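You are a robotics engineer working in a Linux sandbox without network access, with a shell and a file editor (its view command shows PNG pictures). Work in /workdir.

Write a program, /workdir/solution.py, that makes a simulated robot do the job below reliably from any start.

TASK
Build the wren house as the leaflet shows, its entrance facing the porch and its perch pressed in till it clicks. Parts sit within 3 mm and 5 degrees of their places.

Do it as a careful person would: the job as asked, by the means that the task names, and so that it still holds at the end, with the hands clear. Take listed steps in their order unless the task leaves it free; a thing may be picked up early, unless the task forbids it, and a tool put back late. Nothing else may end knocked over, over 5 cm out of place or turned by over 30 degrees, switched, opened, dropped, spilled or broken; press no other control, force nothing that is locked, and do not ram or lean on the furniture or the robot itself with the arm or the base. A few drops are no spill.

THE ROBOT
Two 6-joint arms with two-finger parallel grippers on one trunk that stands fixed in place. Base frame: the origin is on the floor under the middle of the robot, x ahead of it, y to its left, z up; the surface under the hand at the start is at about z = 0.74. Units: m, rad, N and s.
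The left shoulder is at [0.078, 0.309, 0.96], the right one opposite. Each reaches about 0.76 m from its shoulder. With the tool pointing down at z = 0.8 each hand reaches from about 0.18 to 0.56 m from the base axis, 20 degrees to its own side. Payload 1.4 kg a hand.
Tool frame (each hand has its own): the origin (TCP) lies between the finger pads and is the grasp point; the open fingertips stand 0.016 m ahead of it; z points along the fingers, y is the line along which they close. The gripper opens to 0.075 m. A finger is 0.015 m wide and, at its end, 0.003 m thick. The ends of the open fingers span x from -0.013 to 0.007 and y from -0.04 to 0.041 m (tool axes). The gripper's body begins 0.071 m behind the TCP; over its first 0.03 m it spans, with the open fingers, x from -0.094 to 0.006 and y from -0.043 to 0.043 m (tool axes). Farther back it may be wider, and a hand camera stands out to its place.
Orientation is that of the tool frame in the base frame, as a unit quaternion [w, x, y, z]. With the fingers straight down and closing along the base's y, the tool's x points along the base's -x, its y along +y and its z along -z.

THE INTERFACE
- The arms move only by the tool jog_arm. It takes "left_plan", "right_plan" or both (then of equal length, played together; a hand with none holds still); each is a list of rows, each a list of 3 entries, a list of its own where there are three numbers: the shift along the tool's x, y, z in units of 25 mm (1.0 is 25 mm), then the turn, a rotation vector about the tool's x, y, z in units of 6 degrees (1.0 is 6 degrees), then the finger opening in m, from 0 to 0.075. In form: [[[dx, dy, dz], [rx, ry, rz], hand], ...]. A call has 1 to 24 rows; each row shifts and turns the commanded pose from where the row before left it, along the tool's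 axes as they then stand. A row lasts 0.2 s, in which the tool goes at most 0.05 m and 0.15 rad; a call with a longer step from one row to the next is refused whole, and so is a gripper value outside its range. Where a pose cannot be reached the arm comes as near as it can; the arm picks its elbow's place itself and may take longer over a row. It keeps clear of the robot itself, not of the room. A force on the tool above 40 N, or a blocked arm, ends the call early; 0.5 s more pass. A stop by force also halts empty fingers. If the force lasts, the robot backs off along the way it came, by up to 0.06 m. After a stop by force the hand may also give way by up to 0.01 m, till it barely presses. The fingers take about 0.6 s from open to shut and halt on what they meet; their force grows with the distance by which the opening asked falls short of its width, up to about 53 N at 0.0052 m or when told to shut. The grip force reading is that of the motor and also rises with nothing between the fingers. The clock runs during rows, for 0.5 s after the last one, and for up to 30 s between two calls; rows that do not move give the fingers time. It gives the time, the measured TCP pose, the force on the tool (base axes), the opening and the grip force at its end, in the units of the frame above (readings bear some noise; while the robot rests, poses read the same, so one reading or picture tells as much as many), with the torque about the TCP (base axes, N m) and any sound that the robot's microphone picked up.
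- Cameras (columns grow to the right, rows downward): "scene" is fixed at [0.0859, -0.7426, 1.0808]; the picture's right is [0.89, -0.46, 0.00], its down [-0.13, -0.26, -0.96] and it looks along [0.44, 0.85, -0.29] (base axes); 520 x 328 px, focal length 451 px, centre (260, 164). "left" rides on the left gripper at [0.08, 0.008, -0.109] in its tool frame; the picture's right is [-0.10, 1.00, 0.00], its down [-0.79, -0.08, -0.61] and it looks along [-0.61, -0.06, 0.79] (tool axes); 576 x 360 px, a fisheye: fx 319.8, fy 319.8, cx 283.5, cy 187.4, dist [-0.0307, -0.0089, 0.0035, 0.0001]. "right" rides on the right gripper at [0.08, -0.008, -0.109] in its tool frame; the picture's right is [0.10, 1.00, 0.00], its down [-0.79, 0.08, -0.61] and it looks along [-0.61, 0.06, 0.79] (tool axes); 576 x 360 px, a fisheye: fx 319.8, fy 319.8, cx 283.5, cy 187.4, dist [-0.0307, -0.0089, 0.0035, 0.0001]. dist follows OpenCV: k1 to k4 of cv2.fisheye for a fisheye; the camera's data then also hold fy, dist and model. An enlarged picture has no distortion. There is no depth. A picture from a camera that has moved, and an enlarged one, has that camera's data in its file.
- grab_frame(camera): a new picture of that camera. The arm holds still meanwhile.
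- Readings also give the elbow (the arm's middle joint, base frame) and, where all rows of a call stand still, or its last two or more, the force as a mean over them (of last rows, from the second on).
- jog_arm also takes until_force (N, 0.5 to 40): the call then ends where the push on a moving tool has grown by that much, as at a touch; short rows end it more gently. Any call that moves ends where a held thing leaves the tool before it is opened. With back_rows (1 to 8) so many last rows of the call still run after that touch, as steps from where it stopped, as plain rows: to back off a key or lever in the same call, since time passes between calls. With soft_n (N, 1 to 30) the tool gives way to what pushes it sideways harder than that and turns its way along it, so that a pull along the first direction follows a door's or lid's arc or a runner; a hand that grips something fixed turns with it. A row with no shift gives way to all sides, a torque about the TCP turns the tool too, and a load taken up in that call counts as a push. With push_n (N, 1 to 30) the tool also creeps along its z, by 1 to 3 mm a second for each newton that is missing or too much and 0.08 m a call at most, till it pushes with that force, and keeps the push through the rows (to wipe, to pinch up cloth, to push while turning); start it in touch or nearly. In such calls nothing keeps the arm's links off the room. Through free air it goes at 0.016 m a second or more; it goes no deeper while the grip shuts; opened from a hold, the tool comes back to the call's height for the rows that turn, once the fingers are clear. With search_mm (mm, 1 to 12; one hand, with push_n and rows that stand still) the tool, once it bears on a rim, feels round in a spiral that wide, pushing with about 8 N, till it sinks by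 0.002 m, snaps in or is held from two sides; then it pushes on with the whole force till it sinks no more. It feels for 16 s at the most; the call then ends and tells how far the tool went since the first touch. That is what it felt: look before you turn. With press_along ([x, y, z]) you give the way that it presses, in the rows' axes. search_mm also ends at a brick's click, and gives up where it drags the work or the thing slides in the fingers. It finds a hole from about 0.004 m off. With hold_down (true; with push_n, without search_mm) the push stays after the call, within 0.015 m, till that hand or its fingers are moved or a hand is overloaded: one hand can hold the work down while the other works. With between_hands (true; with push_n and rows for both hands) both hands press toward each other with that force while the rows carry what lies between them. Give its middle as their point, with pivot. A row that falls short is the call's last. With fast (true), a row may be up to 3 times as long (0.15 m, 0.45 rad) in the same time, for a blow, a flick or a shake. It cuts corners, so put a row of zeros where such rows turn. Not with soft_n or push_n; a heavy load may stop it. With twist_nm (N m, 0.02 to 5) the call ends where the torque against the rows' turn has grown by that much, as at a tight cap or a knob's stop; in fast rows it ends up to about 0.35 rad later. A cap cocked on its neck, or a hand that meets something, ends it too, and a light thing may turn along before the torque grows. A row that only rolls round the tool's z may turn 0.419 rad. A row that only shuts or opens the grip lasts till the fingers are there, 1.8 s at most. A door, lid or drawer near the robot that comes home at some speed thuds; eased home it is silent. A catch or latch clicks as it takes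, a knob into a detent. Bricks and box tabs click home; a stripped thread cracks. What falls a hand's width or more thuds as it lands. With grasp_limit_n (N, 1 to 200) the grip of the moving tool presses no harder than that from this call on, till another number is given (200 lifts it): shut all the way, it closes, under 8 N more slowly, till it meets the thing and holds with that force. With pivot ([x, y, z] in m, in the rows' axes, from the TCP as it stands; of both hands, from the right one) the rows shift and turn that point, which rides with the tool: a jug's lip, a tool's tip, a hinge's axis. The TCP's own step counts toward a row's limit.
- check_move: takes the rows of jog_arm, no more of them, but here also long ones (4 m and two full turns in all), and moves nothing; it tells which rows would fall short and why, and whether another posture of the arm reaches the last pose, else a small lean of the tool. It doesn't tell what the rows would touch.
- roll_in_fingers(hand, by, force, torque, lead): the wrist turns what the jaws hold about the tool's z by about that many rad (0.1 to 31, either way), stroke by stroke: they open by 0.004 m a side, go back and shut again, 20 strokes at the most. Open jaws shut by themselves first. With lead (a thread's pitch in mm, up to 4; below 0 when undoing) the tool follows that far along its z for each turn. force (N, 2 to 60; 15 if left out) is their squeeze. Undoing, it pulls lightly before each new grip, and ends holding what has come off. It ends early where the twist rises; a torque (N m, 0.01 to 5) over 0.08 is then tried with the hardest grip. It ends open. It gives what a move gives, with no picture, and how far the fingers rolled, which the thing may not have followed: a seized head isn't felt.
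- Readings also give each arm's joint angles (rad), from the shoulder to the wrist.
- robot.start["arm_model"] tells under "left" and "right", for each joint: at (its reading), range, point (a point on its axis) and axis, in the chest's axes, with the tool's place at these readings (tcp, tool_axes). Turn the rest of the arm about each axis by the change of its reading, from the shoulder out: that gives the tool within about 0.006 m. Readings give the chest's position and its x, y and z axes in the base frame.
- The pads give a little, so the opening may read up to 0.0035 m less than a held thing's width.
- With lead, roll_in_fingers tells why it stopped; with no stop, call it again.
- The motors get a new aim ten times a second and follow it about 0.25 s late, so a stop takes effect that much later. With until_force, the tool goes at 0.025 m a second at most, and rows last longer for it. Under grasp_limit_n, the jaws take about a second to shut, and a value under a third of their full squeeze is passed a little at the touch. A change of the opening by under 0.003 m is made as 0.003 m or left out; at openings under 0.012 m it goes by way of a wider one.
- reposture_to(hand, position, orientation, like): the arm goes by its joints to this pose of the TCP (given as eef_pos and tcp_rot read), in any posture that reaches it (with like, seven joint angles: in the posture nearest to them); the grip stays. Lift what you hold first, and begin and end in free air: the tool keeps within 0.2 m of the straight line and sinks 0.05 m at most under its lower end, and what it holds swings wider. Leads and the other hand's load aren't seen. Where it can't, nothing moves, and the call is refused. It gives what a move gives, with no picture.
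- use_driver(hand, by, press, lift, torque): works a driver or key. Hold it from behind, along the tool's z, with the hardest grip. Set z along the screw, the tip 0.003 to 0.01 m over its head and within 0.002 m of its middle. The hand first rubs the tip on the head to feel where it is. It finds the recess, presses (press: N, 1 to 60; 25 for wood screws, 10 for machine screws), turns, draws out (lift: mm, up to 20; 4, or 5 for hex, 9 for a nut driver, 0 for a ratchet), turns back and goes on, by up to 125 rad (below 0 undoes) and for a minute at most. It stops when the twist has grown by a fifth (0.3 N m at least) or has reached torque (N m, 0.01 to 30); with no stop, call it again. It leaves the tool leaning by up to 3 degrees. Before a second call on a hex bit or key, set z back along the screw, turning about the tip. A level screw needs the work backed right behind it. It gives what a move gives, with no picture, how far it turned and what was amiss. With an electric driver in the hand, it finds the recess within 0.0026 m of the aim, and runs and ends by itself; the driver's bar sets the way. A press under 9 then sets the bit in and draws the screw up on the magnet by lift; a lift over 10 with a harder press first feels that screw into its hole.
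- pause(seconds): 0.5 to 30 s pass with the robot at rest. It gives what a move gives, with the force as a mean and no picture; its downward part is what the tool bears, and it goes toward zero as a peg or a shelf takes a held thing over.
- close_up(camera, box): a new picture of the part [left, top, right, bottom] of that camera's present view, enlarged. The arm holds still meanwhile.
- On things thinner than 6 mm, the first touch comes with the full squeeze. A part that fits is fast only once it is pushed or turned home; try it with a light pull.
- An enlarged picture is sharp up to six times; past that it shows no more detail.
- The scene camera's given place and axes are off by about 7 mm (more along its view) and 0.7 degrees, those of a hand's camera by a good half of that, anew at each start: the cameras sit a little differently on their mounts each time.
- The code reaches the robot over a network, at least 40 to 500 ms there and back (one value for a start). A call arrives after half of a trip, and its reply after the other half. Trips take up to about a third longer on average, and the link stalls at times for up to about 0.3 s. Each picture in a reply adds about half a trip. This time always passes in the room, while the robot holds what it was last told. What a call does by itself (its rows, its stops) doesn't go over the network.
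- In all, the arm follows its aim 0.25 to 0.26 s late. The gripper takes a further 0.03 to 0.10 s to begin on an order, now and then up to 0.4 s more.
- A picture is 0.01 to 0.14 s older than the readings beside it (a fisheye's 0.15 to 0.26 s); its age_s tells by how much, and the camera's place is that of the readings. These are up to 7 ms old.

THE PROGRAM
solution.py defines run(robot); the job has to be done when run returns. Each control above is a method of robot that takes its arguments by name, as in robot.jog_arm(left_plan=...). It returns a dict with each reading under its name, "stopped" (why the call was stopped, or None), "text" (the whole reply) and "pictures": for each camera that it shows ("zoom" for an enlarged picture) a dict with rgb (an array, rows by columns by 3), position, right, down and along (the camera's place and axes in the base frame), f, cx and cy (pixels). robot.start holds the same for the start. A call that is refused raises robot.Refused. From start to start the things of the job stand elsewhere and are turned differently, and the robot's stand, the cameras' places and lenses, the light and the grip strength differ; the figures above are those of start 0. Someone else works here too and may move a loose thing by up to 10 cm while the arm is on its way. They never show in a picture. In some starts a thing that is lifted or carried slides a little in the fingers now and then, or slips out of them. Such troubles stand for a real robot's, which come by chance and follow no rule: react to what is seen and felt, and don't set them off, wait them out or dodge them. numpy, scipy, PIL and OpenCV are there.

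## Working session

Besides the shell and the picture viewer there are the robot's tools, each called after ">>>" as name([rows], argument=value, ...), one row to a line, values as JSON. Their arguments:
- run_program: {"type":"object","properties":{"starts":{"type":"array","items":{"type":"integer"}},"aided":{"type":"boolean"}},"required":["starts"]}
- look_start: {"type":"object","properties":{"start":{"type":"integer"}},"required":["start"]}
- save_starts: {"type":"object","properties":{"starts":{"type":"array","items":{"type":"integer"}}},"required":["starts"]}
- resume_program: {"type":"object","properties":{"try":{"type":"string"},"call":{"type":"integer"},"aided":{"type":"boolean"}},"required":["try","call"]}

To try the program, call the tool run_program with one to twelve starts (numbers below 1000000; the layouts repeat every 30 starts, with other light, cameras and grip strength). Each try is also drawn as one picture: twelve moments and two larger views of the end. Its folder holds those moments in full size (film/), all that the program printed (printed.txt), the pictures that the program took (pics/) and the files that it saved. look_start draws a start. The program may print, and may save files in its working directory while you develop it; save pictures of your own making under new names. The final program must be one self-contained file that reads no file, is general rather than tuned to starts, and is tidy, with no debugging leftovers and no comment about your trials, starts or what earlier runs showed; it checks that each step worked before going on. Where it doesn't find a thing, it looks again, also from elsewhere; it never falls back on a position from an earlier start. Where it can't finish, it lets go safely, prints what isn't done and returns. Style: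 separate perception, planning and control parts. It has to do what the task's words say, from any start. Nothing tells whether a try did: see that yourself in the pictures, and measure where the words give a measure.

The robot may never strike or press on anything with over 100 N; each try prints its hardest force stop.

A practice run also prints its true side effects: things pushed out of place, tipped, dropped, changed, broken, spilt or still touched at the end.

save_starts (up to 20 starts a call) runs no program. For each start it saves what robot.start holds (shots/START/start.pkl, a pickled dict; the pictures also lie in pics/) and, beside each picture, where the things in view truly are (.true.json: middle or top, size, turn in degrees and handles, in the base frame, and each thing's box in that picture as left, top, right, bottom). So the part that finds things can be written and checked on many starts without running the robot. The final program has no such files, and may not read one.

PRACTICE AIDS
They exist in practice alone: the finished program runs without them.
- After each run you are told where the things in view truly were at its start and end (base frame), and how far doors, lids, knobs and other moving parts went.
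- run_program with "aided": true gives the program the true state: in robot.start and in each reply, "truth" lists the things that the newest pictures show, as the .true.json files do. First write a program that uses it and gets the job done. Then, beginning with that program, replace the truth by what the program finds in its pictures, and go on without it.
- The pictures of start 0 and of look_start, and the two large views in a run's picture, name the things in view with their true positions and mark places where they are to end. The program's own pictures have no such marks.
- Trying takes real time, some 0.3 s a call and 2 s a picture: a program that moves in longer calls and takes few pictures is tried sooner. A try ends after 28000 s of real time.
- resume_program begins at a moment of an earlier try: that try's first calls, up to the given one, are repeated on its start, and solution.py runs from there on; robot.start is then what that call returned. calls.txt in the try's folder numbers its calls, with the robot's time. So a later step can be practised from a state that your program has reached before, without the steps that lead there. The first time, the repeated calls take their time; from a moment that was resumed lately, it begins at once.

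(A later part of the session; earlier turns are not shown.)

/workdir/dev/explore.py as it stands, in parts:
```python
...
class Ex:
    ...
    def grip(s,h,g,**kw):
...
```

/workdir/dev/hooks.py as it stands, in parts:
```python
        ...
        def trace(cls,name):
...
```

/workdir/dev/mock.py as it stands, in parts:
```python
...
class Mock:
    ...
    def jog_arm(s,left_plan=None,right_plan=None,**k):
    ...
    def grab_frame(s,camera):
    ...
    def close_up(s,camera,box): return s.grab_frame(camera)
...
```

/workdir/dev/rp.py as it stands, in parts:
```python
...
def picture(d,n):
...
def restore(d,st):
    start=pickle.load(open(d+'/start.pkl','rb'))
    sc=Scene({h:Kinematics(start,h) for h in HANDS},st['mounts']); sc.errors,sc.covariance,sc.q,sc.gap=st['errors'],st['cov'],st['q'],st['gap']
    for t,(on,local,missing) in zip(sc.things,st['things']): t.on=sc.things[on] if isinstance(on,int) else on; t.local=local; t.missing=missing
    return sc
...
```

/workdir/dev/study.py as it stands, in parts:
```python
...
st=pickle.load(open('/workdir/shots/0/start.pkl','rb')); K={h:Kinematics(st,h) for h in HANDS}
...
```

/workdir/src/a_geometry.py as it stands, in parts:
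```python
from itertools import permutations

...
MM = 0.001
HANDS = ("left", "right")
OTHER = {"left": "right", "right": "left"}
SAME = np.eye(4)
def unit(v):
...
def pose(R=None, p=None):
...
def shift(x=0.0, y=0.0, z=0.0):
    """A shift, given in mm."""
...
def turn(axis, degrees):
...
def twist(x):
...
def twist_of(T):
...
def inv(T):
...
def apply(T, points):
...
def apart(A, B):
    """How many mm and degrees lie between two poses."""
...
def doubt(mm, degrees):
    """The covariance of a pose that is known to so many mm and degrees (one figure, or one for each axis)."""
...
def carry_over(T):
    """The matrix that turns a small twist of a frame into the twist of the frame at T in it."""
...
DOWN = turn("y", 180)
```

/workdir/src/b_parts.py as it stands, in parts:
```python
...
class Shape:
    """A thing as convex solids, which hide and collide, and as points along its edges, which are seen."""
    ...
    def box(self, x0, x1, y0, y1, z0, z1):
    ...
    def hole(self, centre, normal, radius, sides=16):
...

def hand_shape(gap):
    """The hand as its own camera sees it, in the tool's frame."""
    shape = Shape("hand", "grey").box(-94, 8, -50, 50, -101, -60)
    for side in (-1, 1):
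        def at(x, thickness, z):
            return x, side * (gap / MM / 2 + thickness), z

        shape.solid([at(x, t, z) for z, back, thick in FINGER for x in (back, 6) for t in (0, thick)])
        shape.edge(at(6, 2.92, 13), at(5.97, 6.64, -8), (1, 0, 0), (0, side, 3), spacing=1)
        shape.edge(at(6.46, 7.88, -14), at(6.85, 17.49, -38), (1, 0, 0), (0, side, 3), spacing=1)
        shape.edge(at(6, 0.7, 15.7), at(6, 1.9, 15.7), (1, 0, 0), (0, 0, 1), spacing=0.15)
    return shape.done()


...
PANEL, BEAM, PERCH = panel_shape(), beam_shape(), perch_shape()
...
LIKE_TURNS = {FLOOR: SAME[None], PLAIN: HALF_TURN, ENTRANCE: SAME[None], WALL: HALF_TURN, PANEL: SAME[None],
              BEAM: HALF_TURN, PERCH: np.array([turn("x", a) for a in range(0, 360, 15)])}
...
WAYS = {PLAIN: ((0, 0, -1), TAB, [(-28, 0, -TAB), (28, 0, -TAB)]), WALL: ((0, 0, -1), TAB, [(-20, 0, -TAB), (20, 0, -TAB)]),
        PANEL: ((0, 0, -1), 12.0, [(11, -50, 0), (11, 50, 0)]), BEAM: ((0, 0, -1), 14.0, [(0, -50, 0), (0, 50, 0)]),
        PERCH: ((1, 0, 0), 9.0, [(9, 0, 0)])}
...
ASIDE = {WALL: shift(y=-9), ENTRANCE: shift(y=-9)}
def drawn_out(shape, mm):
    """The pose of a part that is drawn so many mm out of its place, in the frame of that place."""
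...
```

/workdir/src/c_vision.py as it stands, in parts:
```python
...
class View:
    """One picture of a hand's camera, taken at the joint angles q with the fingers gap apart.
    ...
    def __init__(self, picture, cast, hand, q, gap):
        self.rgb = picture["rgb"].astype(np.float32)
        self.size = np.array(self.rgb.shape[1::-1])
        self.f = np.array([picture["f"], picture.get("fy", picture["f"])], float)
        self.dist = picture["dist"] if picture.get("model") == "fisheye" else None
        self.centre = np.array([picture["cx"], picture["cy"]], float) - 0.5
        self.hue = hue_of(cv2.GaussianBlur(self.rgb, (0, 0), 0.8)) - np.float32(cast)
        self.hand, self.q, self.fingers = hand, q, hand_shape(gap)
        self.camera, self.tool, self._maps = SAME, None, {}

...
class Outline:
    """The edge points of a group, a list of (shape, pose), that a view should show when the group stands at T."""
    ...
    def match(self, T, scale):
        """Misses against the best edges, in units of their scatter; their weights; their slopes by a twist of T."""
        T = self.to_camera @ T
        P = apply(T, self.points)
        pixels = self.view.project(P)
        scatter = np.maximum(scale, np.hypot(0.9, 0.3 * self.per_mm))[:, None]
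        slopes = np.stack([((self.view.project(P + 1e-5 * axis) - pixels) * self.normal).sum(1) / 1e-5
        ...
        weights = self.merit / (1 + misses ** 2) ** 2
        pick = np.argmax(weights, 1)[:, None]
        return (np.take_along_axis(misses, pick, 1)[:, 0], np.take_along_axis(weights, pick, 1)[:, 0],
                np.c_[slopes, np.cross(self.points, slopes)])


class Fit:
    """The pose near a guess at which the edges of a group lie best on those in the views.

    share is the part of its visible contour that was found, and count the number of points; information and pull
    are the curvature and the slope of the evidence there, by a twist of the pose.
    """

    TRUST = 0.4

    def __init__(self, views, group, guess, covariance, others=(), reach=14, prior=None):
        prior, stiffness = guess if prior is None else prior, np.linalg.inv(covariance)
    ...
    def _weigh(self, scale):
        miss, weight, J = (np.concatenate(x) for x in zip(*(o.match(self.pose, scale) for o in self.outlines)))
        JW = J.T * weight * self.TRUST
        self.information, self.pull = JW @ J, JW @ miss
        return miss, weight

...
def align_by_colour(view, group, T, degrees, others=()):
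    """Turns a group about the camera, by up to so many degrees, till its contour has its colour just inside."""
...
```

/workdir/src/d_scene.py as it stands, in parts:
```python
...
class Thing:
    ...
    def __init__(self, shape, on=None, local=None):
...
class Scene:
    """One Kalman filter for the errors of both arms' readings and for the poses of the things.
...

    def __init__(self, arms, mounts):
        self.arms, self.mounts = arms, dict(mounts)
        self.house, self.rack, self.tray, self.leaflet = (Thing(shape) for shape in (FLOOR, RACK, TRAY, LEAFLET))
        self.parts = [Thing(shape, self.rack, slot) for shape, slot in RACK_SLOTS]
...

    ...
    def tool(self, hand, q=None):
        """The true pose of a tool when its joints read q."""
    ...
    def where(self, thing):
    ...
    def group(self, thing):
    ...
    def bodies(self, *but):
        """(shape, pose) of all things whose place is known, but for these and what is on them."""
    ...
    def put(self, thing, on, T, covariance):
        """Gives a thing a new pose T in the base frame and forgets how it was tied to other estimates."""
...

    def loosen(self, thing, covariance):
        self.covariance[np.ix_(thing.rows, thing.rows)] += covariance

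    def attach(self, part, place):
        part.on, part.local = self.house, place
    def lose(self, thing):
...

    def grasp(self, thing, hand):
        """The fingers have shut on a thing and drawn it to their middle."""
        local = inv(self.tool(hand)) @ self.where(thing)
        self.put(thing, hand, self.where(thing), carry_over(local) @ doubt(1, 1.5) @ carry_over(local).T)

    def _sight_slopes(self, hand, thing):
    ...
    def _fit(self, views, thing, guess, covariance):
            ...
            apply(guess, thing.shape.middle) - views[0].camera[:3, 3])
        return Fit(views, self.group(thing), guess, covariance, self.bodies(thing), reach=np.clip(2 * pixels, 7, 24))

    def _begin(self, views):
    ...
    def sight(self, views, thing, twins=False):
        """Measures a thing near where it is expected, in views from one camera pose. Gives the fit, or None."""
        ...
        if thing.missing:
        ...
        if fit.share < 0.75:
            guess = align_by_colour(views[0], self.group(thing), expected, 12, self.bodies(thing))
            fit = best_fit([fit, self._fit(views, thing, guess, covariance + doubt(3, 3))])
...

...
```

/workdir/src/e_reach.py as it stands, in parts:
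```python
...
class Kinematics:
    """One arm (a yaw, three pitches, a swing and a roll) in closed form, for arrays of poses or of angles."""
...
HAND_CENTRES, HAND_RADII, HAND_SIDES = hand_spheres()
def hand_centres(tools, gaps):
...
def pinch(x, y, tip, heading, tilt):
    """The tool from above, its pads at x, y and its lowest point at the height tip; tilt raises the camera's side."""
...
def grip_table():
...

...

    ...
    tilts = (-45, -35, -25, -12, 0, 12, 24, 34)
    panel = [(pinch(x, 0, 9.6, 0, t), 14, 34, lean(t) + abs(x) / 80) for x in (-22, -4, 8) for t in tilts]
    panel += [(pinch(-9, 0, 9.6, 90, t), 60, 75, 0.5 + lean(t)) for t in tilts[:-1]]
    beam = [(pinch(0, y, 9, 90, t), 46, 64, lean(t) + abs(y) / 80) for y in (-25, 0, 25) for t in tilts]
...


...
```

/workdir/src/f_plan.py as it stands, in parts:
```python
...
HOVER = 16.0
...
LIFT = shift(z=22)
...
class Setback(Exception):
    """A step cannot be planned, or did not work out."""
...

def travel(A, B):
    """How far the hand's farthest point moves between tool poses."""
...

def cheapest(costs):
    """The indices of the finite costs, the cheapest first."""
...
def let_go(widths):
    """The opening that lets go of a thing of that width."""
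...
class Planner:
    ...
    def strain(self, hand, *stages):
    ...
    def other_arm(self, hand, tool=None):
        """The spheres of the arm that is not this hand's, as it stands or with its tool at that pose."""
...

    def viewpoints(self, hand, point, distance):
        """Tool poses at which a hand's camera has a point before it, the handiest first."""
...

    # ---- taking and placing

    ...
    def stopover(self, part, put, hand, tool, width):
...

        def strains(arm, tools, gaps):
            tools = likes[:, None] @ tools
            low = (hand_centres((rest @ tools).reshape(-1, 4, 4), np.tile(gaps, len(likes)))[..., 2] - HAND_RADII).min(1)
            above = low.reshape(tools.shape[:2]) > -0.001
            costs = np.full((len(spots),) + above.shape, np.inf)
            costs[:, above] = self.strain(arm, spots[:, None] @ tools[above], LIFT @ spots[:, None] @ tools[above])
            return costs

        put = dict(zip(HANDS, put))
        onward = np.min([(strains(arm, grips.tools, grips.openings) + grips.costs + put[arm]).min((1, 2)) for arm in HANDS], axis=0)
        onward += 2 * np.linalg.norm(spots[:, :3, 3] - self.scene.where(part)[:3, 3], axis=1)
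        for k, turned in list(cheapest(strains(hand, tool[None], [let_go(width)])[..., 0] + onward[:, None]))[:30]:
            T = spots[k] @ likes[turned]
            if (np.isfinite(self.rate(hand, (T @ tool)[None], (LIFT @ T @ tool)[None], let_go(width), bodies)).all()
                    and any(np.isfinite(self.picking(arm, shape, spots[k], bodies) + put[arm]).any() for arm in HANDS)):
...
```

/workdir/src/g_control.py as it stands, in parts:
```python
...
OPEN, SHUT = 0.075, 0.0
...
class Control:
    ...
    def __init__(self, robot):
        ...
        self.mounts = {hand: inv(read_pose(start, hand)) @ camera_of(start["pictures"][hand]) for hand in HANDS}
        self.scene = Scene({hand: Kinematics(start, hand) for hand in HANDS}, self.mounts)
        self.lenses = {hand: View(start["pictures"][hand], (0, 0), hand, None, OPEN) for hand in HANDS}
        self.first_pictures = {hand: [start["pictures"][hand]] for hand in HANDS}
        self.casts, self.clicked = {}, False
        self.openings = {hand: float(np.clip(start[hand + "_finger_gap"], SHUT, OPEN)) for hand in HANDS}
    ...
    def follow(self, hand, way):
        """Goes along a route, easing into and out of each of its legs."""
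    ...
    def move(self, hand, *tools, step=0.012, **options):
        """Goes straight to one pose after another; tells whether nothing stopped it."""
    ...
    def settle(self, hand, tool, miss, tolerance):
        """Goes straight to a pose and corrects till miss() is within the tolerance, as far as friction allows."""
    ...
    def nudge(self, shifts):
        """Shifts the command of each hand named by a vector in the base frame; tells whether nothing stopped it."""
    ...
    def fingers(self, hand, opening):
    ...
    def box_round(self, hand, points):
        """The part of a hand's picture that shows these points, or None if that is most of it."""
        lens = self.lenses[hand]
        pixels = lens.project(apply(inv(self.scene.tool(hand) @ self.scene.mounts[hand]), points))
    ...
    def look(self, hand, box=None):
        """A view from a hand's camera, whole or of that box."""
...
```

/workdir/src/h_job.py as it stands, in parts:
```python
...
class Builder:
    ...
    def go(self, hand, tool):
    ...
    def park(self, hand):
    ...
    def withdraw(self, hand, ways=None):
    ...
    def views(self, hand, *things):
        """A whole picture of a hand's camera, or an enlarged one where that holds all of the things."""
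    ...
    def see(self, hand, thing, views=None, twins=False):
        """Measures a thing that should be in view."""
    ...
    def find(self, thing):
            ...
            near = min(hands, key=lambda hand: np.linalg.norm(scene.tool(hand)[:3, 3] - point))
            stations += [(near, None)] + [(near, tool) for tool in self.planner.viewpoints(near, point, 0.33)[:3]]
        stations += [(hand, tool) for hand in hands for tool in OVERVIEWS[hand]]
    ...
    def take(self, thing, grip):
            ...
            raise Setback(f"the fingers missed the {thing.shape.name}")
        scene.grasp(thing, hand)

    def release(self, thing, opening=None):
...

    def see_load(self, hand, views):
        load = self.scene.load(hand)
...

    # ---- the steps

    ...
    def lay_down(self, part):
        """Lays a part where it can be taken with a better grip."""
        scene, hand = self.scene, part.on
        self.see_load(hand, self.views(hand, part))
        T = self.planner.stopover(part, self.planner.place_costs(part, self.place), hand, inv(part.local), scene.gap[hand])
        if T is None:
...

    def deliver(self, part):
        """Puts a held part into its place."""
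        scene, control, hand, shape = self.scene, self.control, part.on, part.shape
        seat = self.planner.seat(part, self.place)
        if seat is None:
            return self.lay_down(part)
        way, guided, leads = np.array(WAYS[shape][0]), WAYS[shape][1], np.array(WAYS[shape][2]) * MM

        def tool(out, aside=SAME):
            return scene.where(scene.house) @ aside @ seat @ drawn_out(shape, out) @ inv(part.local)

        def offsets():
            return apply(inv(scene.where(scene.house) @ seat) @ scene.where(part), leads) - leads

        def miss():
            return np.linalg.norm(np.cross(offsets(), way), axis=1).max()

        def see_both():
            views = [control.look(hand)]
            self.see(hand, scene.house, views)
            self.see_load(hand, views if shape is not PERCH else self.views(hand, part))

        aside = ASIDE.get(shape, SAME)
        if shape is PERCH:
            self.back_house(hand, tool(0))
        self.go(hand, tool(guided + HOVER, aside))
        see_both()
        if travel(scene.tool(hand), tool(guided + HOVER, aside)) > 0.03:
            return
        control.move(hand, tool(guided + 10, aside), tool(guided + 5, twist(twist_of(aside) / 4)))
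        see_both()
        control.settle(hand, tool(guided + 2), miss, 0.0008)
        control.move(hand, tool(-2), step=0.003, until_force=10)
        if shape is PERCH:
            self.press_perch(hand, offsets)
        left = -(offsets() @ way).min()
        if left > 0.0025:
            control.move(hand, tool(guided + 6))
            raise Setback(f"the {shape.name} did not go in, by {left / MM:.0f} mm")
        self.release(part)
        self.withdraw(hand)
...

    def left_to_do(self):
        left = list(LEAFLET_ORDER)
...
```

```bash
cd /workdir/dev; cat t_plan.py; cat allplan.sh; sed -n 1,30p study.py; cat dbg.py
```

```text
from dbg import *
from f_plan import *
import study
def scene_of(lay):
    sc=Scene(study.K,{h:pose(np.array([[-0.1*s,1,0],[-0.79,-0.08*s,-0.61],[-0.61,-0.06*s,0.79]]).T,(0.08,0.008*s,-0.109)) for h,s in zip(HANDS,(1,-1))})
    B=study.truth_bodies(study.L[lay]); f=lambda sh:[T for s,T in B if s is sh]
    for th in (sc.house,sc.rack,sc.tray,sc.leaflet,sc.parts[6],sc.parts[7]): th.local=f(th.shape)[0]
    sc.parts[4].local,sc.parts[5].local=f(PANEL)
    for th in sc.things: th.missing=False
    for h in HANDS: sc.q[h]=sc.angles(h,PARKING[h]); sc.gap[h]=0.075
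    return sc
def go(sc,pl,h,T,log):
    t=time.time(); w=pl.route(h,T); sc.q[h]=w[-1]; log.append('%d'%(len(w)-1)+('(%.0fs)'%(time.time()-t) if time.time()-t>1.5 else ''))
def setq(sc,h,T): sc.q[h]=sc.angles(h,T)
def dry(lay):
    t0=time.time(); sc=scene_of(lay); pl=Planner(sc); log=[]
    try:
        sites=pl.sites(); site=sites[0]; log.append('sites %d %.0fs'%(len(sites),time.time()-t0))
        for _ in range(4):
            if site is None or max(apart(site,sc.house.local))<1: break
            g,path=pl.slide(site); log.append('slide %s%d'%(g.hand[0],len(path))); sc.house.local=path[-1]
        H=sc.house.local; log.append('(%d,%d,%d)'%(H[0,3]*1e3,H[1,3]*1e3,np.degrees(np.arctan2(H[1,0],H[0,0]))))
        for shape in LEAFLET_ORDER:
            log.append('|'+shape.name[:3])
            for _ in range(3):
                part,place,g=pl.errand(shape); h=g.hand; log[-1]+=':'+h[0]; setq(sc,OTHER[h],PARKING[OTHER[h]])
                T=sc.where(part)@g.tool; sc.gap[h]=g.opening; go(sc,pl,h,pl.way_out(h,T,g.opening)[0],log); setq(sc,h,T); sc.gap[h]=g.width
                sc.put(part,h,sc.where(part),doubt(1,1)); setq(sc,h,pl.way_out(h,T,g.width,[(0,0,1)],part)[0])
                seat=pl.seat(part,place)
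                if seat is None:
                    Z=pl.stopover(part,pl.place_costs(part,place),h,inv(part.local),g.width); log.append('stop'); T=Z@inv(part.local); go(sc,pl,h,LIFT@T,log); setq(sc,h,T); sc.put(part,None,Z,doubt(1,1))
                else:
                    T=H@seat@inv(part.local); go(sc,pl,h,H@ASIDE.get(shape,SAME)@seat@drawn_out(shape,WAYS[shape][1]+HOVER)@inv(part.local),log)
                    if shape is PERCH:
                        o=OTHER[h]; sc.gap[o]=0; b=pl.backing(h,T); log.append('back'); go(sc,pl,o,H@shift(y=25)@b,log)
                    setq(sc,h,T); sc.attach(part,seat)
                sc.gap[h]=let_go(g.width); setq(sc,h,pl.way_out(h,T,sc.gap[h])[0])
                if seat is not None: break
    except Setback as e: log.append('FAIL '+str(e))
    print(lay,' '.join(log),'%.0fs'%(time.time()-t0),flush=True)
if __name__=='__main__':
    print(len(BACKINGS))
    for lay in [int(a) for a in sys.argv[1:]] or range(30): dry(lay)
export OMP_NUM_THREADS=1 OPENBLAS_NUM_THREADS=1
timeout 550 python t_plan.py $(seq 0 14) > /tmp/p1.txt 2>&1 &
timeout 550 python t_plan.py $(seq 15 29) > /tmp/p2.txt 2>&1; wait; cat /tmp/p1.txt /tmp/p2.txt
import sys; sys.path.insert(0,'/workdir/src')
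import pickle,time
from e_reach import *
np.set_printoptions(precision=2,suppress=True,linewidth=200)
L=pickle.load(open('/workdir/dev/layouts.pkl','rb'))
st=pickle.load(open('/workdir/shots/0/start.pkl','rb')); K={h:Kinematics(st,h) for h in HANDS}
def truth_bodies(things):
    out=[]
    for t in things:
        c=np.array(t['centre'])*1e3; n=t['name']; W=lambda z,a=0: shift(c[0],c[1],z)@turn('z',t['yaw']+a)
        if n=='wren house floor': out.append((FLOOR,W(758)@shift(0,15,0)))
        if n=='plain gable': out.append((PLAIN,W(765)))
        if n=='entrance gable': out.append((ENTRANCE,W(765)))
        if n=='wren house wall': out.append((WALL,W(765)))
        if n=='roof panel': out.append((PANEL,W(749,180)))
        if n=='ridge beam': out.append((BEAM,W(749)))
        if n=='perch': out.append((PERCH,W(763)@turn('y',90) if c[2]>770 else W(755,90)@shift(13.5)))
        if n=='slotted wall board': out.append((RACK,W(765))); rack=c
        if n=='roof parts board': out+= [(TRAY,W(749)),(BLOCK,W(749)@shift(90,-100))]
    out.append((LEAFLET,shift(rack[0]+215,rack[1]-280,740)@turn('z',-90)))
    return out
def strain(h,T):
    q,b=K[h].inverse(T); m=np.degrees(np.minimum(K[h].margin(q),b))
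    return np.where(m>3,4/np.maximum(m,3),np.inf)
def up(mm): return shift(0,0,mm)
def built(n,skip=None):
    out=[(FLOOR,SAME)]
    for s in dict.fromkeys(LEAFLET_ORDER[:n]): out+=[(s,P) for P in PLACES[s]]
    return out
PT={}
import sys; sys.path.insert(0,'/workdir/src'); sys.path.insert(0,'/workdir/dev')
import cv2,numpy as np,pickle,glob,time,snaps
from a_geometry import *
np.set_printoptions(precision=2,suppress=True,linewidth=200)
def draw(view,fits,scale=1.0):
    im=cv2.resize(np.clip(view.rgb,0,255).astype(np.uint8),None,fx=scale,fy=scale,interpolation=cv2.INTER_CUBIC)
    for f in fits:
        if f is None: continue
        for o in f.outlines:
            if o.view is not view: continue
            miss,w,_=o.match(f.pose,0)
            px=view.project(apply(o.to_camera@f.pose,o.points))
            for p,m,ww,c in zip(px,miss,w,o.crease):
                ok=abs(m)<1.3 and ww>0.03
                if c and not ok: continue
                cv2.circle(im,tuple(np.round(((p+0.5)*scale-0.5)*16).astype(int)),12,(0,255,0) if ok else (255,0,255),-1,cv2.LINE_AA,4)
    return im
def mmdeg(x): return np.r_[x[:3]*1e3,np.degrees(x[3:])]
```

```bash
cd /workdir/runs/017_start61; sed -n '/FETCH perch/,$p' log.txt | sed 's/^ *//; s/  */ /g' | cut -c1-150 | head -30; grep -A7 "LAY_FLOOR" log.txt | head -3; tail -25 ../../dev/study.py
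```

```text
251.3 #179 FETCH perch
251.3 #179 TAKE perch grip[-17. 0. 11.6 0. 180. 0. ]
r p[344.1 7.6 940.9] lag[-1.5 -0.3 -1.2 0. -0.2 -0. ] F[-0.5 -0.6 -0.7] gap 25.9 
r p[ 351.6 -278.2 800.5] lag[-2.8 -0.2 -1.3 0.2 -0.2 -0.1] F[ 0.8 -0.3 0.7] gap 25.9 
v049 sight perch ok 1.00/135 [ 1.8 2.2 0.2 0.2 -0.1 0.3]
r p[ 347.5 -276.2 771.3] lag[ 2.4 -0.9 0.3 -0. 0.3 -0.1] F[-1. 0.9 1. ] gap 25.9 
v050 sight perch ok 0.99/133 [-0. 0.4 -0.2 0. 0. -0. ]
r p[ 349.7 -277. 766.4] lag[-0. -0.7 0.1 0.3 -0.1 0.2] F[-0.6 -1.1 0.8] gap 25.9 
r p[ 348.9 -277.7 766.2] lag[ 0.4 -1. 0.2 0.2 -0. -0.2] F[ 0.5 -0.5 2.7] gap 10.7 
262.0 #186 WITHDRAW right 
r p[ 349.3 -277.4 786.1] lag[-0.1 0.3 0.1 -0. 0. 0.2] F[ 0.1 0.6 -0.3] gap 10.7 
263.2 #187 DELIVER perch
263.2 #187 LAY_DOWN perch
v051 sight perch ok 0.89/71 [ 1.7 -1.5 1.8 -0.6 -1.8 0.5]
!! the perch can be laid down nowhere
263.2 #188 DELIVER perch
263.2 #188 LAY_DOWN perch
v052 sight perch ok 0.91/73 [-0. -0. 0.2 -0. -0.1 0. ]
!! the perch can be laid down nowhere
263.2 #189 DELIVER perch
263.2 #189 LAY_DOWN perch
v053 sight perch ok 0.90/72 [-0.1 -0. 0.1 -0. 0.1 0. ]
!! the perch can be laid down nowhere
263.2 #190 DELIVER perch
263.2 #190 LAY_DOWN perch
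v054 sight perch ok 0.91/73 [-0.1 -0. 0.1 -0. 0.1 0. ]
!! the perch can be laid down nowhere
263.2 #191 DELIVER perch
263.2 #191 LAY_DOWN perch
v055 sight perch ok 0.90/72 [-0.1 -0. 0.1 -0. 0.1 0. ]
  15.8 #15 LAY_FLOOR 
  15.8 #15 TAKE floor grip[-65.2   0.    4.  127.3 127.3  -0. ]
       r p[ 244.5 -238.1  987. ] lag[-0.3 -0.2  0.2  0.   0.1  0.1] F[-0.7  0.  -0.6] gap 27.4   
    return c.reshape(-1,len(g.tools)).min(0)
if __name__=='__main__':
  for lay in [int(a) for a in sys.argv[1:]] or range(30):
    t0=time.time(); B=truth_bodies(L[lay]); rack=[T for s,T in B if s is RACK][0]; tray=[T for s,T in B if s is TRAY][0]
    x0=min(rack[0,3],tray[0,3])*1e3-150
    sites=np.array([shift(x,y,758)@turn('z',a) for x in np.arange(x0+50,x0+200,25) for y in np.arange(tray[1,3]*1e3+200,rack[1,3]*1e3-170,20) for a in range(0,360,15)])
    sites=sites[clearance(apply(sites,FLOOR.skin),0.012,[b for b in B if b[0] is not FLOOR])>0]
    cols={};info={}
    for s in (PLAIN,WALL,ENTRANCE,PANEL,BEAM,PERCH):
        mine=[T for x,T in B if x is s]; gone=LEAFLET_ORDER[:LEAFLET_ORDER.index(s)]+[FLOOR]
        for k in range(len(PLACES[s])):
            T,Tb,gi=PT[s,k]
            for h in HANDS:
                W=sites[:,None]@T[None]; pc=np.maximum(strain(h,W),strain(h,sites[:,None]@Tb[None]))+GRIPS[s].costs[gi]
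                cam=apply(W.reshape(-1,4,4),np.array([(0.082,0,-0.112),(-0.044,0,-0.166),(-0.09,0,-0.08)]))
                pc[(clearance(cam,np.array([.025,.045,.04]),[(STAND,SAME)])<0).reshape(pc.shape)]=np.inf
                for j,P in enumerate(mine):
                    pk=pick_costs(s,P,h,[b for b in B if b[0] not in gone and b[1] is not P])
                    info[s,j,h]=pk.min()
                    if s in (PANEL,BEAM,PERCH): pk=np.minimum(pk,3.0)
                    cols[s,k,j,h]=(pc+pk[gi]).min(1)
    def best(s,k,j): return np.minimum(cols[s,k,j,'left'],cols[s,k,j,'right'])
    tot={s:best(s,0,0) if len(PLACES[s])==1 else np.minimum(best(s,0,0)+best(s,1,1),best(s,0,1)+best(s,1,0)) for s in (PLAIN,WALL,ENTRANCE,PANEL,BEAM,PERCH)}
    S=sum(tot.values()); i=np.argmin(S); H=sites[i]
    print(lay,len(sites),'ok',np.isfinite(S).sum(),'site',(H[:2,3]*1e3).round(),round(np.degrees(np.arctan2(H[1,0],H[0,0]))),'cost %.1f'%S[i],' '.join('%s %.1f/%.1f'%(s.name[:4],tot[s][i],tot[s].min()) for s in tot),'perch by',min(HANDS,key=lambda h:cols[PERCH,0,0,h][i]),'pickR',np.array([info[s,j,'right'] for s,j in ((PANEL,0),(PANEL,1),(BEAM,0),(PERCH,0))]),'%.0fs'%(time.time()-t0),flush=True)
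```

```bash
cd /workdir; cat > solution.py <<'EOF'
import numpy as np
from scipy.spatial.transform import Rotation
def run(robot):
    s=robot.start
    w,x,y,z=s['left_tcp_rot']; R=Rotation.from_quat([x,y,z,w]).as_matrix()
    p0=np.array(s['left_eef_pos'])
    down=(R.T@[0,0,-1]).tolist()
    print(list(s.keys()))
    r=robot.jog_arm(left_plan=[[[0,0,0],[0,0,0],0.0]]*2,push_n=8,search_mm=4,press_along=down)
    print(r['text'][-700:])
    print('moved in tool', R.T@(np.array(r['left_eef_pos'])-p0)*1e3, 'base',(np.array(r['left_eef_pos'])-p0)*1e3, r['time']-s['time'])
    robot.grab_frame(camera='left')
    robot.close_up(camera='scene',box=[130,130,290,250])
EOF
```

```text
(no output)
```

>>> resume_program(try="017_start73", call=94)

```text
start 73: the program ran to its end; ended at 145 s after 3 calls; force stops 0; side effects: wren side0 is still touched; picture: runs/018_start73/film.png
truly, at the start (base frame, m): wren house floor middle [0.306, 0.092, 0.749], turned 50.0 degrees; plain gable middle [0.447, 0.375, 0.828], turned -93.0 degrees; entrance gable middle [0.377, 0.379, 0.828], turned -93.0 degrees; wren house wall middle [0.302, 0.384, 0.803], turned -93.0 degrees; roof panel middle [0.393, -0.119, 0.759], turned 57.0 degrees; wren house wall middle [0.232, 0.388, 0.803], turned -93.0 degrees; roof panel middle [0.419, -0.306, 0.759], turned 68.0 degrees; ridge beam middle [0.234, -0.128, 0.758], turned 172.0 degrees; perch middle [0.267, -0.302, 0.755], turned 58.0 degrees; roof parts board middle [0.338, -0.206, 0.751], turned -94.0 degrees; slotted wall board middle [0.337, 0.382, 0.752], turned -93.0 degrees; wren house leaflet middle [0.636, 0.046, 0.873], turned -95.0 degrees
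truly, at the end (base frame, m): wren house floor middle [0.327, 0.063, 0.749], turned 32.0 degrees; plain gable middle [0.293, 0.118, 0.821], turned -147.0 degrees; entrance gable middle [0.377, 0.379, 0.828], turned -93.0 degrees; wren house wall middle [0.363, 0.1, 0.81], turned 122.0 degrees; roof panel middle [0.393, -0.119, 0.759], turned 57.0 degrees; wren house wall middle [0.232, 0.388, 0.803], turned -93.0 degrees; roof panel middle [0.419, -0.306, 0.759], turned 68.0 degrees; ridge beam middle [0.234, -0.128, 0.758], turned 172.0 degrees; perch middle [0.267, -0.302, 0.755], turned 58.0 degrees; wren house leaflet middle [0.636, 0.046, 0.873], turned -95.0 degrees; slotted wall board middle [0.337, 0.382, 0.752], turned -93.0 degrees; roof parts board middle [0.338, -0.206, 0.751], turned -94.0 degrees
['stopped', 'text', 'time', 'left_eef_pos', 'left_tcp_rot', 'left_force', 'left_torque', 'left_finger_gap', 'left_gripper_force', 'left_joint angles', 'left_elbow', 'right_eef_pos', 'right_tcp_rot', 'right_force', 'right_torque', 'right_finger_gap', 'right_gripper_force', 'right_joint angles', 'right_elbow', "left joints allow a turn about the tool's z of", 'chest position', 'chest axes', 'stopped in row 3 (left hand)', 'pictures', 'arm_model']
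e: 53.6
left_joint angles: [0.569, 0.377, 0.0, 1.868, 0.682, 1.438, -0.452]
left_elbow: [0.1593, 0.2371, 1.2049]
right_eef_pos: [0.2648, -0.4135, 1.0022]
right_tcp_rot: [0.043, -0.032, 0.998, -0.019]
right_force: [0.8, -0.5, 0.2]
right_mean force: [0.04, 0.06, -0.01]
right_torque: [0.0, 0.0, 0.04]
right_finger_gap: 0.075
right_gripper_force: 0.0
right_joint angles: [-0.419, -0.084, 0.0, 1.806, 1.323, 1.569, -0.483]
right_elbow: [0.0581, -0.2989, 1.223]
left joints allow a turn about the tool's z of: [1.571, -2.618]
the left tool went since the first touch: [0.0002, -0.0006, -0.0001]
chest position: [-0.0002, -0.0, 0.9599]
chest axes: [[1.0, 0.0, 0.0001], [0.0, 1.0, 0.0], [-0.0001, 0.0, 1.0]]
moved in tool [-0.13124155  0.66560186  0.63225772] base [ 0.7  0.1 -0.6] 17.200000000000017
```

```bash
cd /workdir/runs/018_start73; ls pics; cat printed.txt | head -5 | cut -c1-300; python -c "
import cv2,glob,numpy as np
fs=sorted(glob.glob('pics/*.png'))[-2:]
ims=[cv2.imread(f) for f in fs]; h=max(i.shape[0] for i in ims)
cv2.imwrite('/tmp/m.png',np.hstack([cv2.copyMakeBorder(i,0,h-i.shape[0],0,0,0) for i in ims]))"
```

```text
117_left.json
117_left.png
118_zoom.json
118_zoom.png
['stopped', 'text', 'time', 'left_eef_pos', 'left_tcp_rot', 'left_force', 'left_torque', 'left_finger_gap', 'left_gripper_force', 'left_joint angles', 'left_elbow', 'right_eef_pos', 'right_tcp_rot', 'right_force', 'right_torque', 'right_finger_gap', 'right_gripper_force', 'right_joint angles', 'righ
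e: 53.6
left_joint angles: [0.569, 0.377, 0.0, 1.868, 0.682, 1.438, -0.452]
left_elbow: [0.1593, 0.2371, 1.2049]
right_eef_pos: [0.2648, -0.4135, 1.0022]
```

View /tmp/m.png

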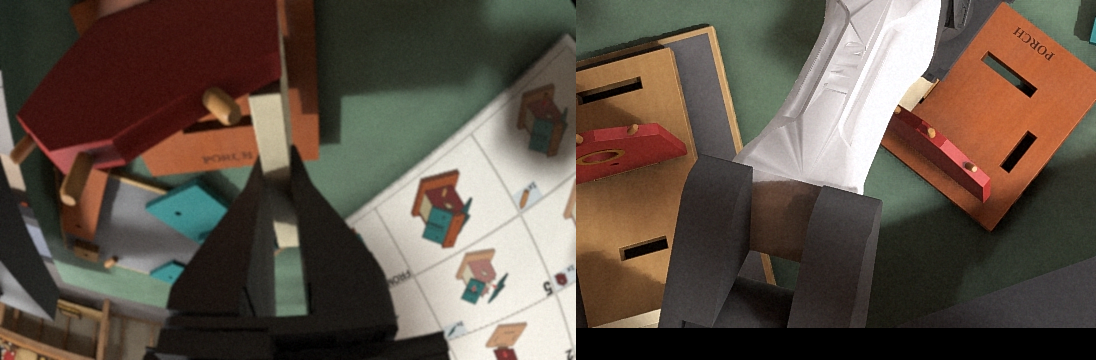

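```bash
cd /workdir/src; python - <<'EOF'
import re
def sub(f,a,b,n=1):
    s=open(f).read(); assert s.count(a)>=1,(f,a); open(f,'w').write(s.replace(a,b) if n==0 else s.replace(a,b,n))
# --- vision: a common swelling of the contour is allowed for
sub('c_vision.py','''        """Misses against the best edges, in units of their scatter; their weights; their slopes by a twist of T."""''',
'''        """Misses against the best edges, in units of their scatter, and their weights; their slopes by a twist of T
        and by the usual swelling of a contour in a picture."""''')
sub('c_vision.py','''        pick = np.argmax(weights, 1)[:, None]
        return (np.take_along_axis(misses, pick, 1)[:, 0], np.take_along_axis(weights, pick, 1)[:, 0],
                np.c_[slopes, np.cross(self.points, slopes)])
''','''        pick = np.argmax(weights, 1)[:, None]
        swelling = ~self.crease * np.hypot(0.35, 0.15 * self.per_mm) / scatter[:, 0]
        return (np.take_along_axis(misses, pick, 1)[:, 0], np.take_along_axis(weights, pick, 1)[:, 0],
                np.c_[slopes, np.cross(self.points, slopes), swelling])

    def promise(self):
        """About the information that a fit of this outline would give."""
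        J = np.c_[self.across / MM, np.cross(self.points, self.across) / MM, 0.25 * ~self.crease]
        return without_swelling(J.T * np.where(self.crease, 0.2, 1.0) @ J)[:6, :6]


def without_swelling(normal):
    """Takes the unknown swelling, the seventh unknown, out of normal equations."""
    return normal - np.outer(normal[:, 6], normal[6]) / (normal[6, 6] + 1)
''')
sub('c_vision.py','''        JW = J.T * weight * self.TRUST
        self.information, self.pull = JW @ J, JW @ miss
''','''        normal = without_swelling(J.T * weight * self.TRUST @ np.c_[J, miss])
        self.information, self.pull = normal[:6, :6], normal[:6, 7]
''')
sub('b_parts.py','''    """The hand as its own camera sees it, in the tool's frame."""
    shape = Shape("hand", "grey").box(-94, 8, -50, 50, -101, -60)
''','''    """The hand, in the tool's frame, with the edges that its own camera sees."""
    shape = Shape("hand", "grey").box(-94, 8, -50, 50, -101, -60).box(-80, -8, -36, 36, -220, -101)
''')
# --- scene
sub('d_scene.py','''    def __init__(self, arms, mounts):
        self.arms, self.mounts = arms, dict(mounts)
''','''    def __init__(self, arms, mounts, lenses):
        self.arms, self.mounts, self.lenses = arms, dict(mounts), lenses
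''')
sub('d_scene.py','''    def grasp(self, thing, hand):
        """The fingers have shut on a thing and drawn it to their middle."""
        local = inv(self.tool(hand)) @ self.where(thing)
        self.put(thing, hand, self.where(thing), carry_over(local) @ doubt(1, 1.5) @ carry_over(local).T)
''','''    def grasp(self, thing, hand, grip):
        """The fingers have shut on a thing, with the tool near the pose grip in its frame, and squared it between them."""
        off = twist_of(inv(self.tool(hand)) @ self.where(thing) @ grip) * [1, 0, 1, 0, 1, 0]
        self.put(thing, hand, self.tool(hand) @ twist(off) @ inv(grip), np.zeros((6, 6)))
        self.loosen_load(hand, 0.7)

    def loosen_load(self, hand, across=0.2):
        """Allows for a load's having slid and turned between the pads, and a little across them."""
        load = self.load(hand)
        C = carry_over(load.local)
        self.covariance[np.ix_(load.rows, load.rows)] += C @ doubt((1.2, across, 1.2), (across, 2, across)) @ C.T
''')
sub('d_scene.py','''    def loosen(self, thing, covariance):
        self.covariance[np.ix_(thing.rows, thing.rows)] += covariance

''','')
sub('d_scene.py','''        return Fit(views, self.group(thing), guess, covariance, self.bodies(thing), reach=np.clip(2 * pixels, 7, 24))
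''','''        return Fit(views, self.group(thing), guess, covariance, self.blinds(views[0].hand, thing), np.clip(2 * pixels, 7, 24))

    def blinds(self, hand, thing):
        """The bodies that may hide a thing from a hand's camera, but for that hand itself."""
        return self.bodies(thing) + [(hand_shape(round(self.gap[OTHER[hand]], 3)), self.tool(OTHER[hand]))]

    def promise(self, hand, tool, part):
        """The information on a part's pose against the house that a hand's camera would give from a tool pose."""
        lens = self.lenses[hand]
        lens.tool, lens.camera, lens.fingers = tool, tool @ self.mounts[hand], hand_shape(round(self.gap[hand], 3))
        of_part, of_house = (np.linalg.inv(Outline(lens, self.group(thing), self.where(thing), self.blinds(hand, thing)).promise()
                                           + np.linalg.inv(doubt(20, 20))) for thing in (part, self.house))
        C = carry_over(inv(self.where(self.house)) @ self.where(part))
        return np.linalg.inv(of_part + C @ of_house @ C.T + self.SIGHT_DOUBT)
''')
sub('d_scene.py','align_by_colour(views[0], self.group(thing), expected, 12, self.bodies(thing))','align_by_colour(views[0], self.group(thing), expected, 12, self.blinds(hand, thing))')
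sub('b_parts.py','def hand_shape(gap):','@lru_cache(maxsize=None)\ndef hand_shape(gap):')
sub('a_geometry.py','from itertools import permutations','from functools import lru_cache\nfrom itertools import permutations')
sub('c_vision.py','hand, q, hand_shape(gap)','hand, q, hand_shape(round(gap, 4))')
sub('g_control.py','''        self.scene = Scene({hand: Kinematics(start, hand) for hand in HANDS}, self.mounts)
        self.lenses = {hand: View(start["pictures"][hand], (0, 0), hand, None, OPEN) for hand in HANDS}
''','''        lenses = {hand: View(start["pictures"][hand], (0, 0), hand, None, OPEN) for hand in HANDS}
        self.scene = Scene({hand: Kinematics(start, hand) for hand in HANDS}, self.mounts, lenses)
''')
sub('g_control.py','lens = self.lenses[hand]','lens = self.scene.lenses[hand]')
sub('e_reach.py','pinch(x, 0, 9.6, 0, t)','pinch(x, 0, 10.3, 0, t)'); sub('e_reach.py','pinch(-9, 0, 9.6, 90, t)','pinch(-9, 0, 10.3, 90, t)')
# --- planner
s=open('f_plan.py').read()
a=s.index('    def viewpoints('); b=s.index('    # ---- taking and placing')
s=s[:a]+'''    def viewpoints(self, hand, point):
        """Tool poses at which a hand's camera has a point before it, from different sides, the handiest first."""
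        scene, load = self.scene, self.scene.load(hand)
        aims = np.array([pose(None, -apply(scene.mounts[hand], distance * unit((aside, -0.28, 1))))
                         for distance in (0.28, 0.35, 0.43) for aside in (-0.35, 0, 0.35)])
        tools = np.concatenate([pose(None, point) @ turn("z", heading) @ DOWN @ turn("y", tilt) @ aims
                                for heading in range(0, 360, 20) for tilt in (-30, -15, 0, 15)])
        eyes = (tools @ scene.mounts[hand])[:, :3, 3] - point
        costs = self.strain(hand, tools) + travel(tools, scene.tool(hand)) + 3 * np.linalg.norm(eyes, axis=1)
        rows, (centres, radii) = np.isfinite(costs), self.other_arm(hand)
        room = self.room(hand, tools[rows], scene.gap[hand], scene.bodies(load), load, (centres, radii + 0.02))
        costs[rows] += np.where(room > self.ROUTE_ROOM + 0.002, 0, np.inf)
        chosen, sides = [], unit(eyes)
        for k, in cheapest(costs):
            if (sides[chosen] @ sides[k] < np.cos(np.radians(14))).all():
                chosen.append(k)
        return tools[chosen]

    def witnesses(self, part):
        """Poses from which the free hand's camera tells how a held part stands to the house, the most telling first."""
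        scene, hand, (way, _, leads) = self.scene, OTHER[part.on], WAYS[part.shape]
        leads, across = np.array(leads) * MM, np.eye(3) - np.outer(way, way)
        known = np.linalg.inv(doubt(2, 1.5)) + 0.3 * scene.promise(part.on, scene.tool(part.on), part)

        def scatter(tool):
            covariance = np.linalg.inv(known + scene.promise(hand, tool, part))
            slopes = [across @ carry_over(pose(None, lead))[:3] for lead in leads]
            return np.sqrt(max(np.trace(J @ covariance @ J.T) for J in slopes))

        tools = self.viewpoints(hand, apply(scene.where(part), leads.mean(0)))[:30]
        return tools[np.argsort([scatter(tool) * (1 + 0.01 * k) for k, tool in enumerate(tools)])]

'''+s[b:]
open('f_plan.py','w').write(s)
EOF
cat build.py
```

```text
"""Joins the modules into one file: python build.py OUT [dev]"""
import glob, re, sys
parts=[re.sub(r'^from [a-z]_\w+ import \*\n','',open(f).read(),flags=re.M).strip('\n') for f in sorted(glob.glob('/workdir/src/[a-z]_*.py'))]
text='\n\n\n'.join(parts)+'\n'
if 'dev' in sys.argv[2:]: text+='\n\nimport sys; sys.path.insert(0,"/workdir/dev"); import hooks; run = hooks.wrap(globals())\n'
open(sys.argv[1],'w').write(text); print(text.count('\n'),'lines')
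```

```bash
cd /workdir/src; python - <<'EOF'
def sub(f,a,b):
    s=open(f).read(); assert s.count(a)==1,(f,a,s.count(a)); open(f,'w').write(s.replace(a,b))
sub('f_plan.py','''        def strains(arm, tools, gaps):
            tools = likes[:, None] @ tools
            low = (hand_centres((rest @ tools).reshape(-1, 4, 4), np.tile(gaps, len(likes)))[..., 2] - HAND_RADII).min(1)
            above = low.reshape(tools.shape[:2]) > -0.001
            costs = np.full((len(spots),) + above.shape, np.inf)
            costs[:, above] = self.strain(arm, spots[:, None] @ tools[above], LIFT @ spots[:, None] @ tools[above])
            return costs

        put = dict(zip(HANDS, put))
        onward = np.min([(strains(arm, grips.tools, grips.openings) + grips.costs + put[arm]).min((1, 2)) for arm in HANDS], axis=0)
        onward += 2 * np.linalg.norm(spots[:, :3, 3] - self.scene.where(part)[:3, 3], axis=1)
        for k, turned in list(cheapest(strains(hand, tool[None], [let_go(width)])[..., 0] + onward[:, None]))[:30]:
            T = spots[k] @ likes[turned]
''','''        def depths(tools, gaps):
            """For each like turn and each grip, how far the hand would reach below the surface."""
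            centres = hand_centres((rest @ likes[:, None] @ tools).reshape(-1, 4, 4), np.tile(gaps, len(likes)))
            return (HAND_RADII - centres[..., 2]).max(1).reshape(len(likes), -1)

        def strains(arm, tools, fit):
            tools, costs = spots[:, None] @ (likes[:, None] @ tools)[fit], np.full((len(spots),) + fit.shape, np.inf)
            costs[:, fit] = self.strain(arm, tools, LIFT @ tools)
            return costs

        put, depth, fit = dict(zip(HANDS, put)), depths(tool[None], [let_go(width)]), depths(grips.tools, grips.openings) < 0.001
        onward = np.min([(strains(arm, grips.tools, fit) + grips.costs + put[arm]).min((1, 2)) for arm in HANDS], axis=0)
        onward += 2 * np.linalg.norm(spots[:, :3, 3] - self.scene.where(part)[:3, 3], axis=1)
        costs = strains(hand, tool[None], depth < 0.005) + 200 * np.maximum(depth, 0) + onward[:, None, None]
        for k, turned, _ in list(cheapest(costs))[:30]:
            T = pose(None, (0, 0, max(depth[turned, 0], 0))) @ spots[k] @ likes[turned]
''')
s=open('h_job.py').read()
a=s.index('    def see_load('); b=s.index('    # ---- the steps')
s=s[:a]+'''    def see_load(self, part, hands):
        """Measures a held part, and the house if it is before it, with the cameras of these hands."""
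        scene, seen = self.scene, False
        scene.loosen_load(part.on)
        for hand in hands:
            views = self.views(hand, scene.house, part)
            if scene.sight(views, scene.house) is None and hand == part.on:
                self.see(hand, scene.house)
            seen |= scene.sight(self.views(hand, part) if part.shape is PERCH else views, part) is not None
        if not seen:
            raise Setback(f"the {part.shape.name} is not seen in the hand")

    def watch(self, part):
        """Brings the free hand's camera to bear on a held part and the house. Gives the hands that look at them."""
        hand = OTHER[part.on]
        self.control.fingers(hand, OPEN)
        for tool in self.planner.witnesses(part)[:3]:
            try:
                route = self.planner.route(hand, tool)
            except Setback:
                continue
            self.control.follow(hand, route)
            return [hand, part.on]
        return [part.on]

'''+s[b:]
s=s.replace("scene.grasp(thing, hand)","scene.grasp(thing, hand, grip.tool)")
s=s.replace("self.planner.viewpoints(near, point, 0.33)[:3]","self.planner.viewpoints(near, point)[:3]")
s=s.replace('''        self.see_load(hand, self.views(hand, part))
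        T = self''','''        scene.loosen_load(hand)
        scene.sight(self.views(hand, part), part)
        T = self''')
a=s.index('    def deliver('); b=s.index('    def left_to_do(')
s=s[:a]+'''    def deliver(self, part):
        """Puts a held part into its place."""
        scene, control, hand, shape = self.scene, self.control, part.on, part.shape
        seat = self.planner.seat(part, self.place)
        if seat is None:
            return self.lay_down(part)
        fitting = Fitting(scene, part, seat)
        aside = ASIDE.get(shape, SAME)
        self.park(OTHER[hand])
        self.go(hand, fitting.tool(HOVER, aside))
        self.see_load(part, [hand])
        if travel(scene.tool(hand), fitting.tool(HOVER, aside)) > 0.03:
            return
        hands = self.watch(part)
        self.see_load(part, hands)
        control.move(hand, fitting.tool(10, aside), fitting.tool(5, twist(twist_of(aside) / 4)))
        self.insert(fitting, hands)
        if shape is PERCH:
            self.press_perch(fitting)
        self.release(part)
        self.withdraw(hand)
        self.check(part, seat, [hand] if shape is PERCH else hands)

    def insert(self, fitting, hands):
        """Brings a part from just before its place into it, or the perch's tip into its hole."""
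        control, part, hand = self.control, fitting.part, fitting.part.on
        depth = fitting.guided if part.shape is not PERCH else 4
        for dither in fitting.dithers():
            self.see_load(part, hands)
            control.settle(hand, fitting.tool(2, dither), lambda: fitting.miss(dither), 0.0008)
            control.move(hand, fitting.tool(-depth - 2, dither), step=0.003, until_force=10)
            if fitting.depth() > depth - 2.5:
                return
            control.move(hand, fitting.tool(5))
        raise Setback(f"the {part.shape.name} does not go in")

    def press_perch(self, fitting):
        scene, control, hand = self.scene, self.control, fitting.part.on
        backer = OTHER[hand]
        control.fingers(backer, SHUT)
        backing = self.planner.backing(hand, scene.tool(hand))
        self.go(backer, scene.where(scene.house) @ shift(y=25) @ backing)
        scene.sight([control.look(backer)], scene.house)
        control.move(backer, scene.where(scene.house) @ shift(y=4) @ backing)
        control.move(backer, scene.where(scene.house) @ shift(y=-1) @ backing, step=0.002)
        along, pressed, control.clicked = scene.where(scene.house)[:3, 1], 0, False
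        while not control.clicked and pressed < 10:
            pressed += 1
            if not control.nudge({hand: 0.002 * along, backer: -0.002 * along}):
                break
        control.nudge({hand: -0.001 * pressed * along, backer: 0.0015 * pressed * along})
        self.withdraw(backer)

    def check(self, part, seat, hands):
        scene = self.scene
        scene.put(part, None, scene.where(scene.house) @ seat, doubt(2, 2))
        seen = False
        for hand in hands:
            views = self.views(hand, scene.house, part)
            scene.sight(views, scene.house)
            seen |= scene.sight(self.views(hand, part) if part.shape is PERCH else views, part) is not None
        if not seen:
            scene.lose(part)
            raise Setback(f"the {part.shape.name} is not seen in its place")
        mm, degrees = min((apart(scene.where(scene.house) @ seat @ like, scene.where(part)) for like in LIKE_TURNS[part.shape]), key=sum)
        if mm > 2.5 or degrees > 4 and part.shape is not PERCH:
            raise Setback(f"the {part.shape.name} sits {mm:.1f} mm and {degrees:.1f} degrees off its place")
        scene.attach(part, seat)

'''+s[b:]
open('h_job.py','w').write(s)
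sub('f_plan.py','''def travel(A, B):''','''class Fitting:
    """A held part and its seat, given in the floor's frame. Lengths along its way count in mm from the first touch."""

    def __init__(self, scene, part, seat):
        self.scene, self.part, self.seat = scene, part, seat
        way, self.guided, leads = WAYS[part.shape]
        self.way, self.leads = np.array(way), np.array(leads) * MM

    def tool(self, out, aside=SAME):
        """The tool's pose with the part so far out, and so displaced in the floor's frame."""
        return (self.scene.where(self.scene.house) @ aside @ self.seat @ drawn_out(self.part.shape, self.guided + out)
                @ inv(self.part.local))

    def offsets(self, aside=SAME):
        """How far the leading points are from where they are to end."""
        return apply(inv(self.scene.where(self.scene.house) @ aside @ self.seat) @ self.scene.where(self.part), self.leads) - self.leads

    def miss(self, aside=SAME):
        return np.linalg.norm(np.cross(self.offsets(aside), self.way), axis=1).max()

    def depth(self):
        return self.guided + (self.offsets() @ self.way).min() / MM

    def dithers(self):
        """Displacements across the way for one try after another."""
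        u, v = (np.roll(self.way, k) @ self.seat[:3, :3].T for k in (1, 2))
        return [SAME, SAME] + [shift(*1.3 * w) for w in (u, -u, v, -v)]


def travel(A, B):''')
EOF
cd ../dev; python - <<'EOF'
def sub(f,a,b):
    s=open(f).read(); assert s.count(a)==1,(f,a,s.count(a)); open(f,'w').write(s.replace(a,b))
sub('t_plan.py',"for h,s in zip(HANDS,(1,-1))})","for h,s in zip(HANDS,(1,-1))},{h:View(study.st['pictures'][h],(0,0),h,None,0.075) for h in HANDS})")
sub('rp.py',"st['mounts']);","st['mounts'],{h:View(start['pictures'][h],(0,0),h,None,0.075) for h in HANDS});")
EOF
export OMP_NUM_THREADS=1; (timeout 500 python mock.py 1 28 &  timeout 500 python mock.py 13 2; wait) 2>&1 | tail -30
```

```text
13 left [] sim 392 calls 192 pics 89 cpu 14
2 left [] sim 354 calls 183 pics 86 cpu 10
no grip on the perch leads to its place
no grip on the perch leads to its place
no grip on the perch leads to its place
no grip on the perch leads to its place
no grip on the perch leads to its place
no grip on the perch leads to its place
1 left ['perch'] sim 343 calls 168 pics 74 cpu 28
28 left [] sim 401 calls 203 pics 90 cpu 10
```

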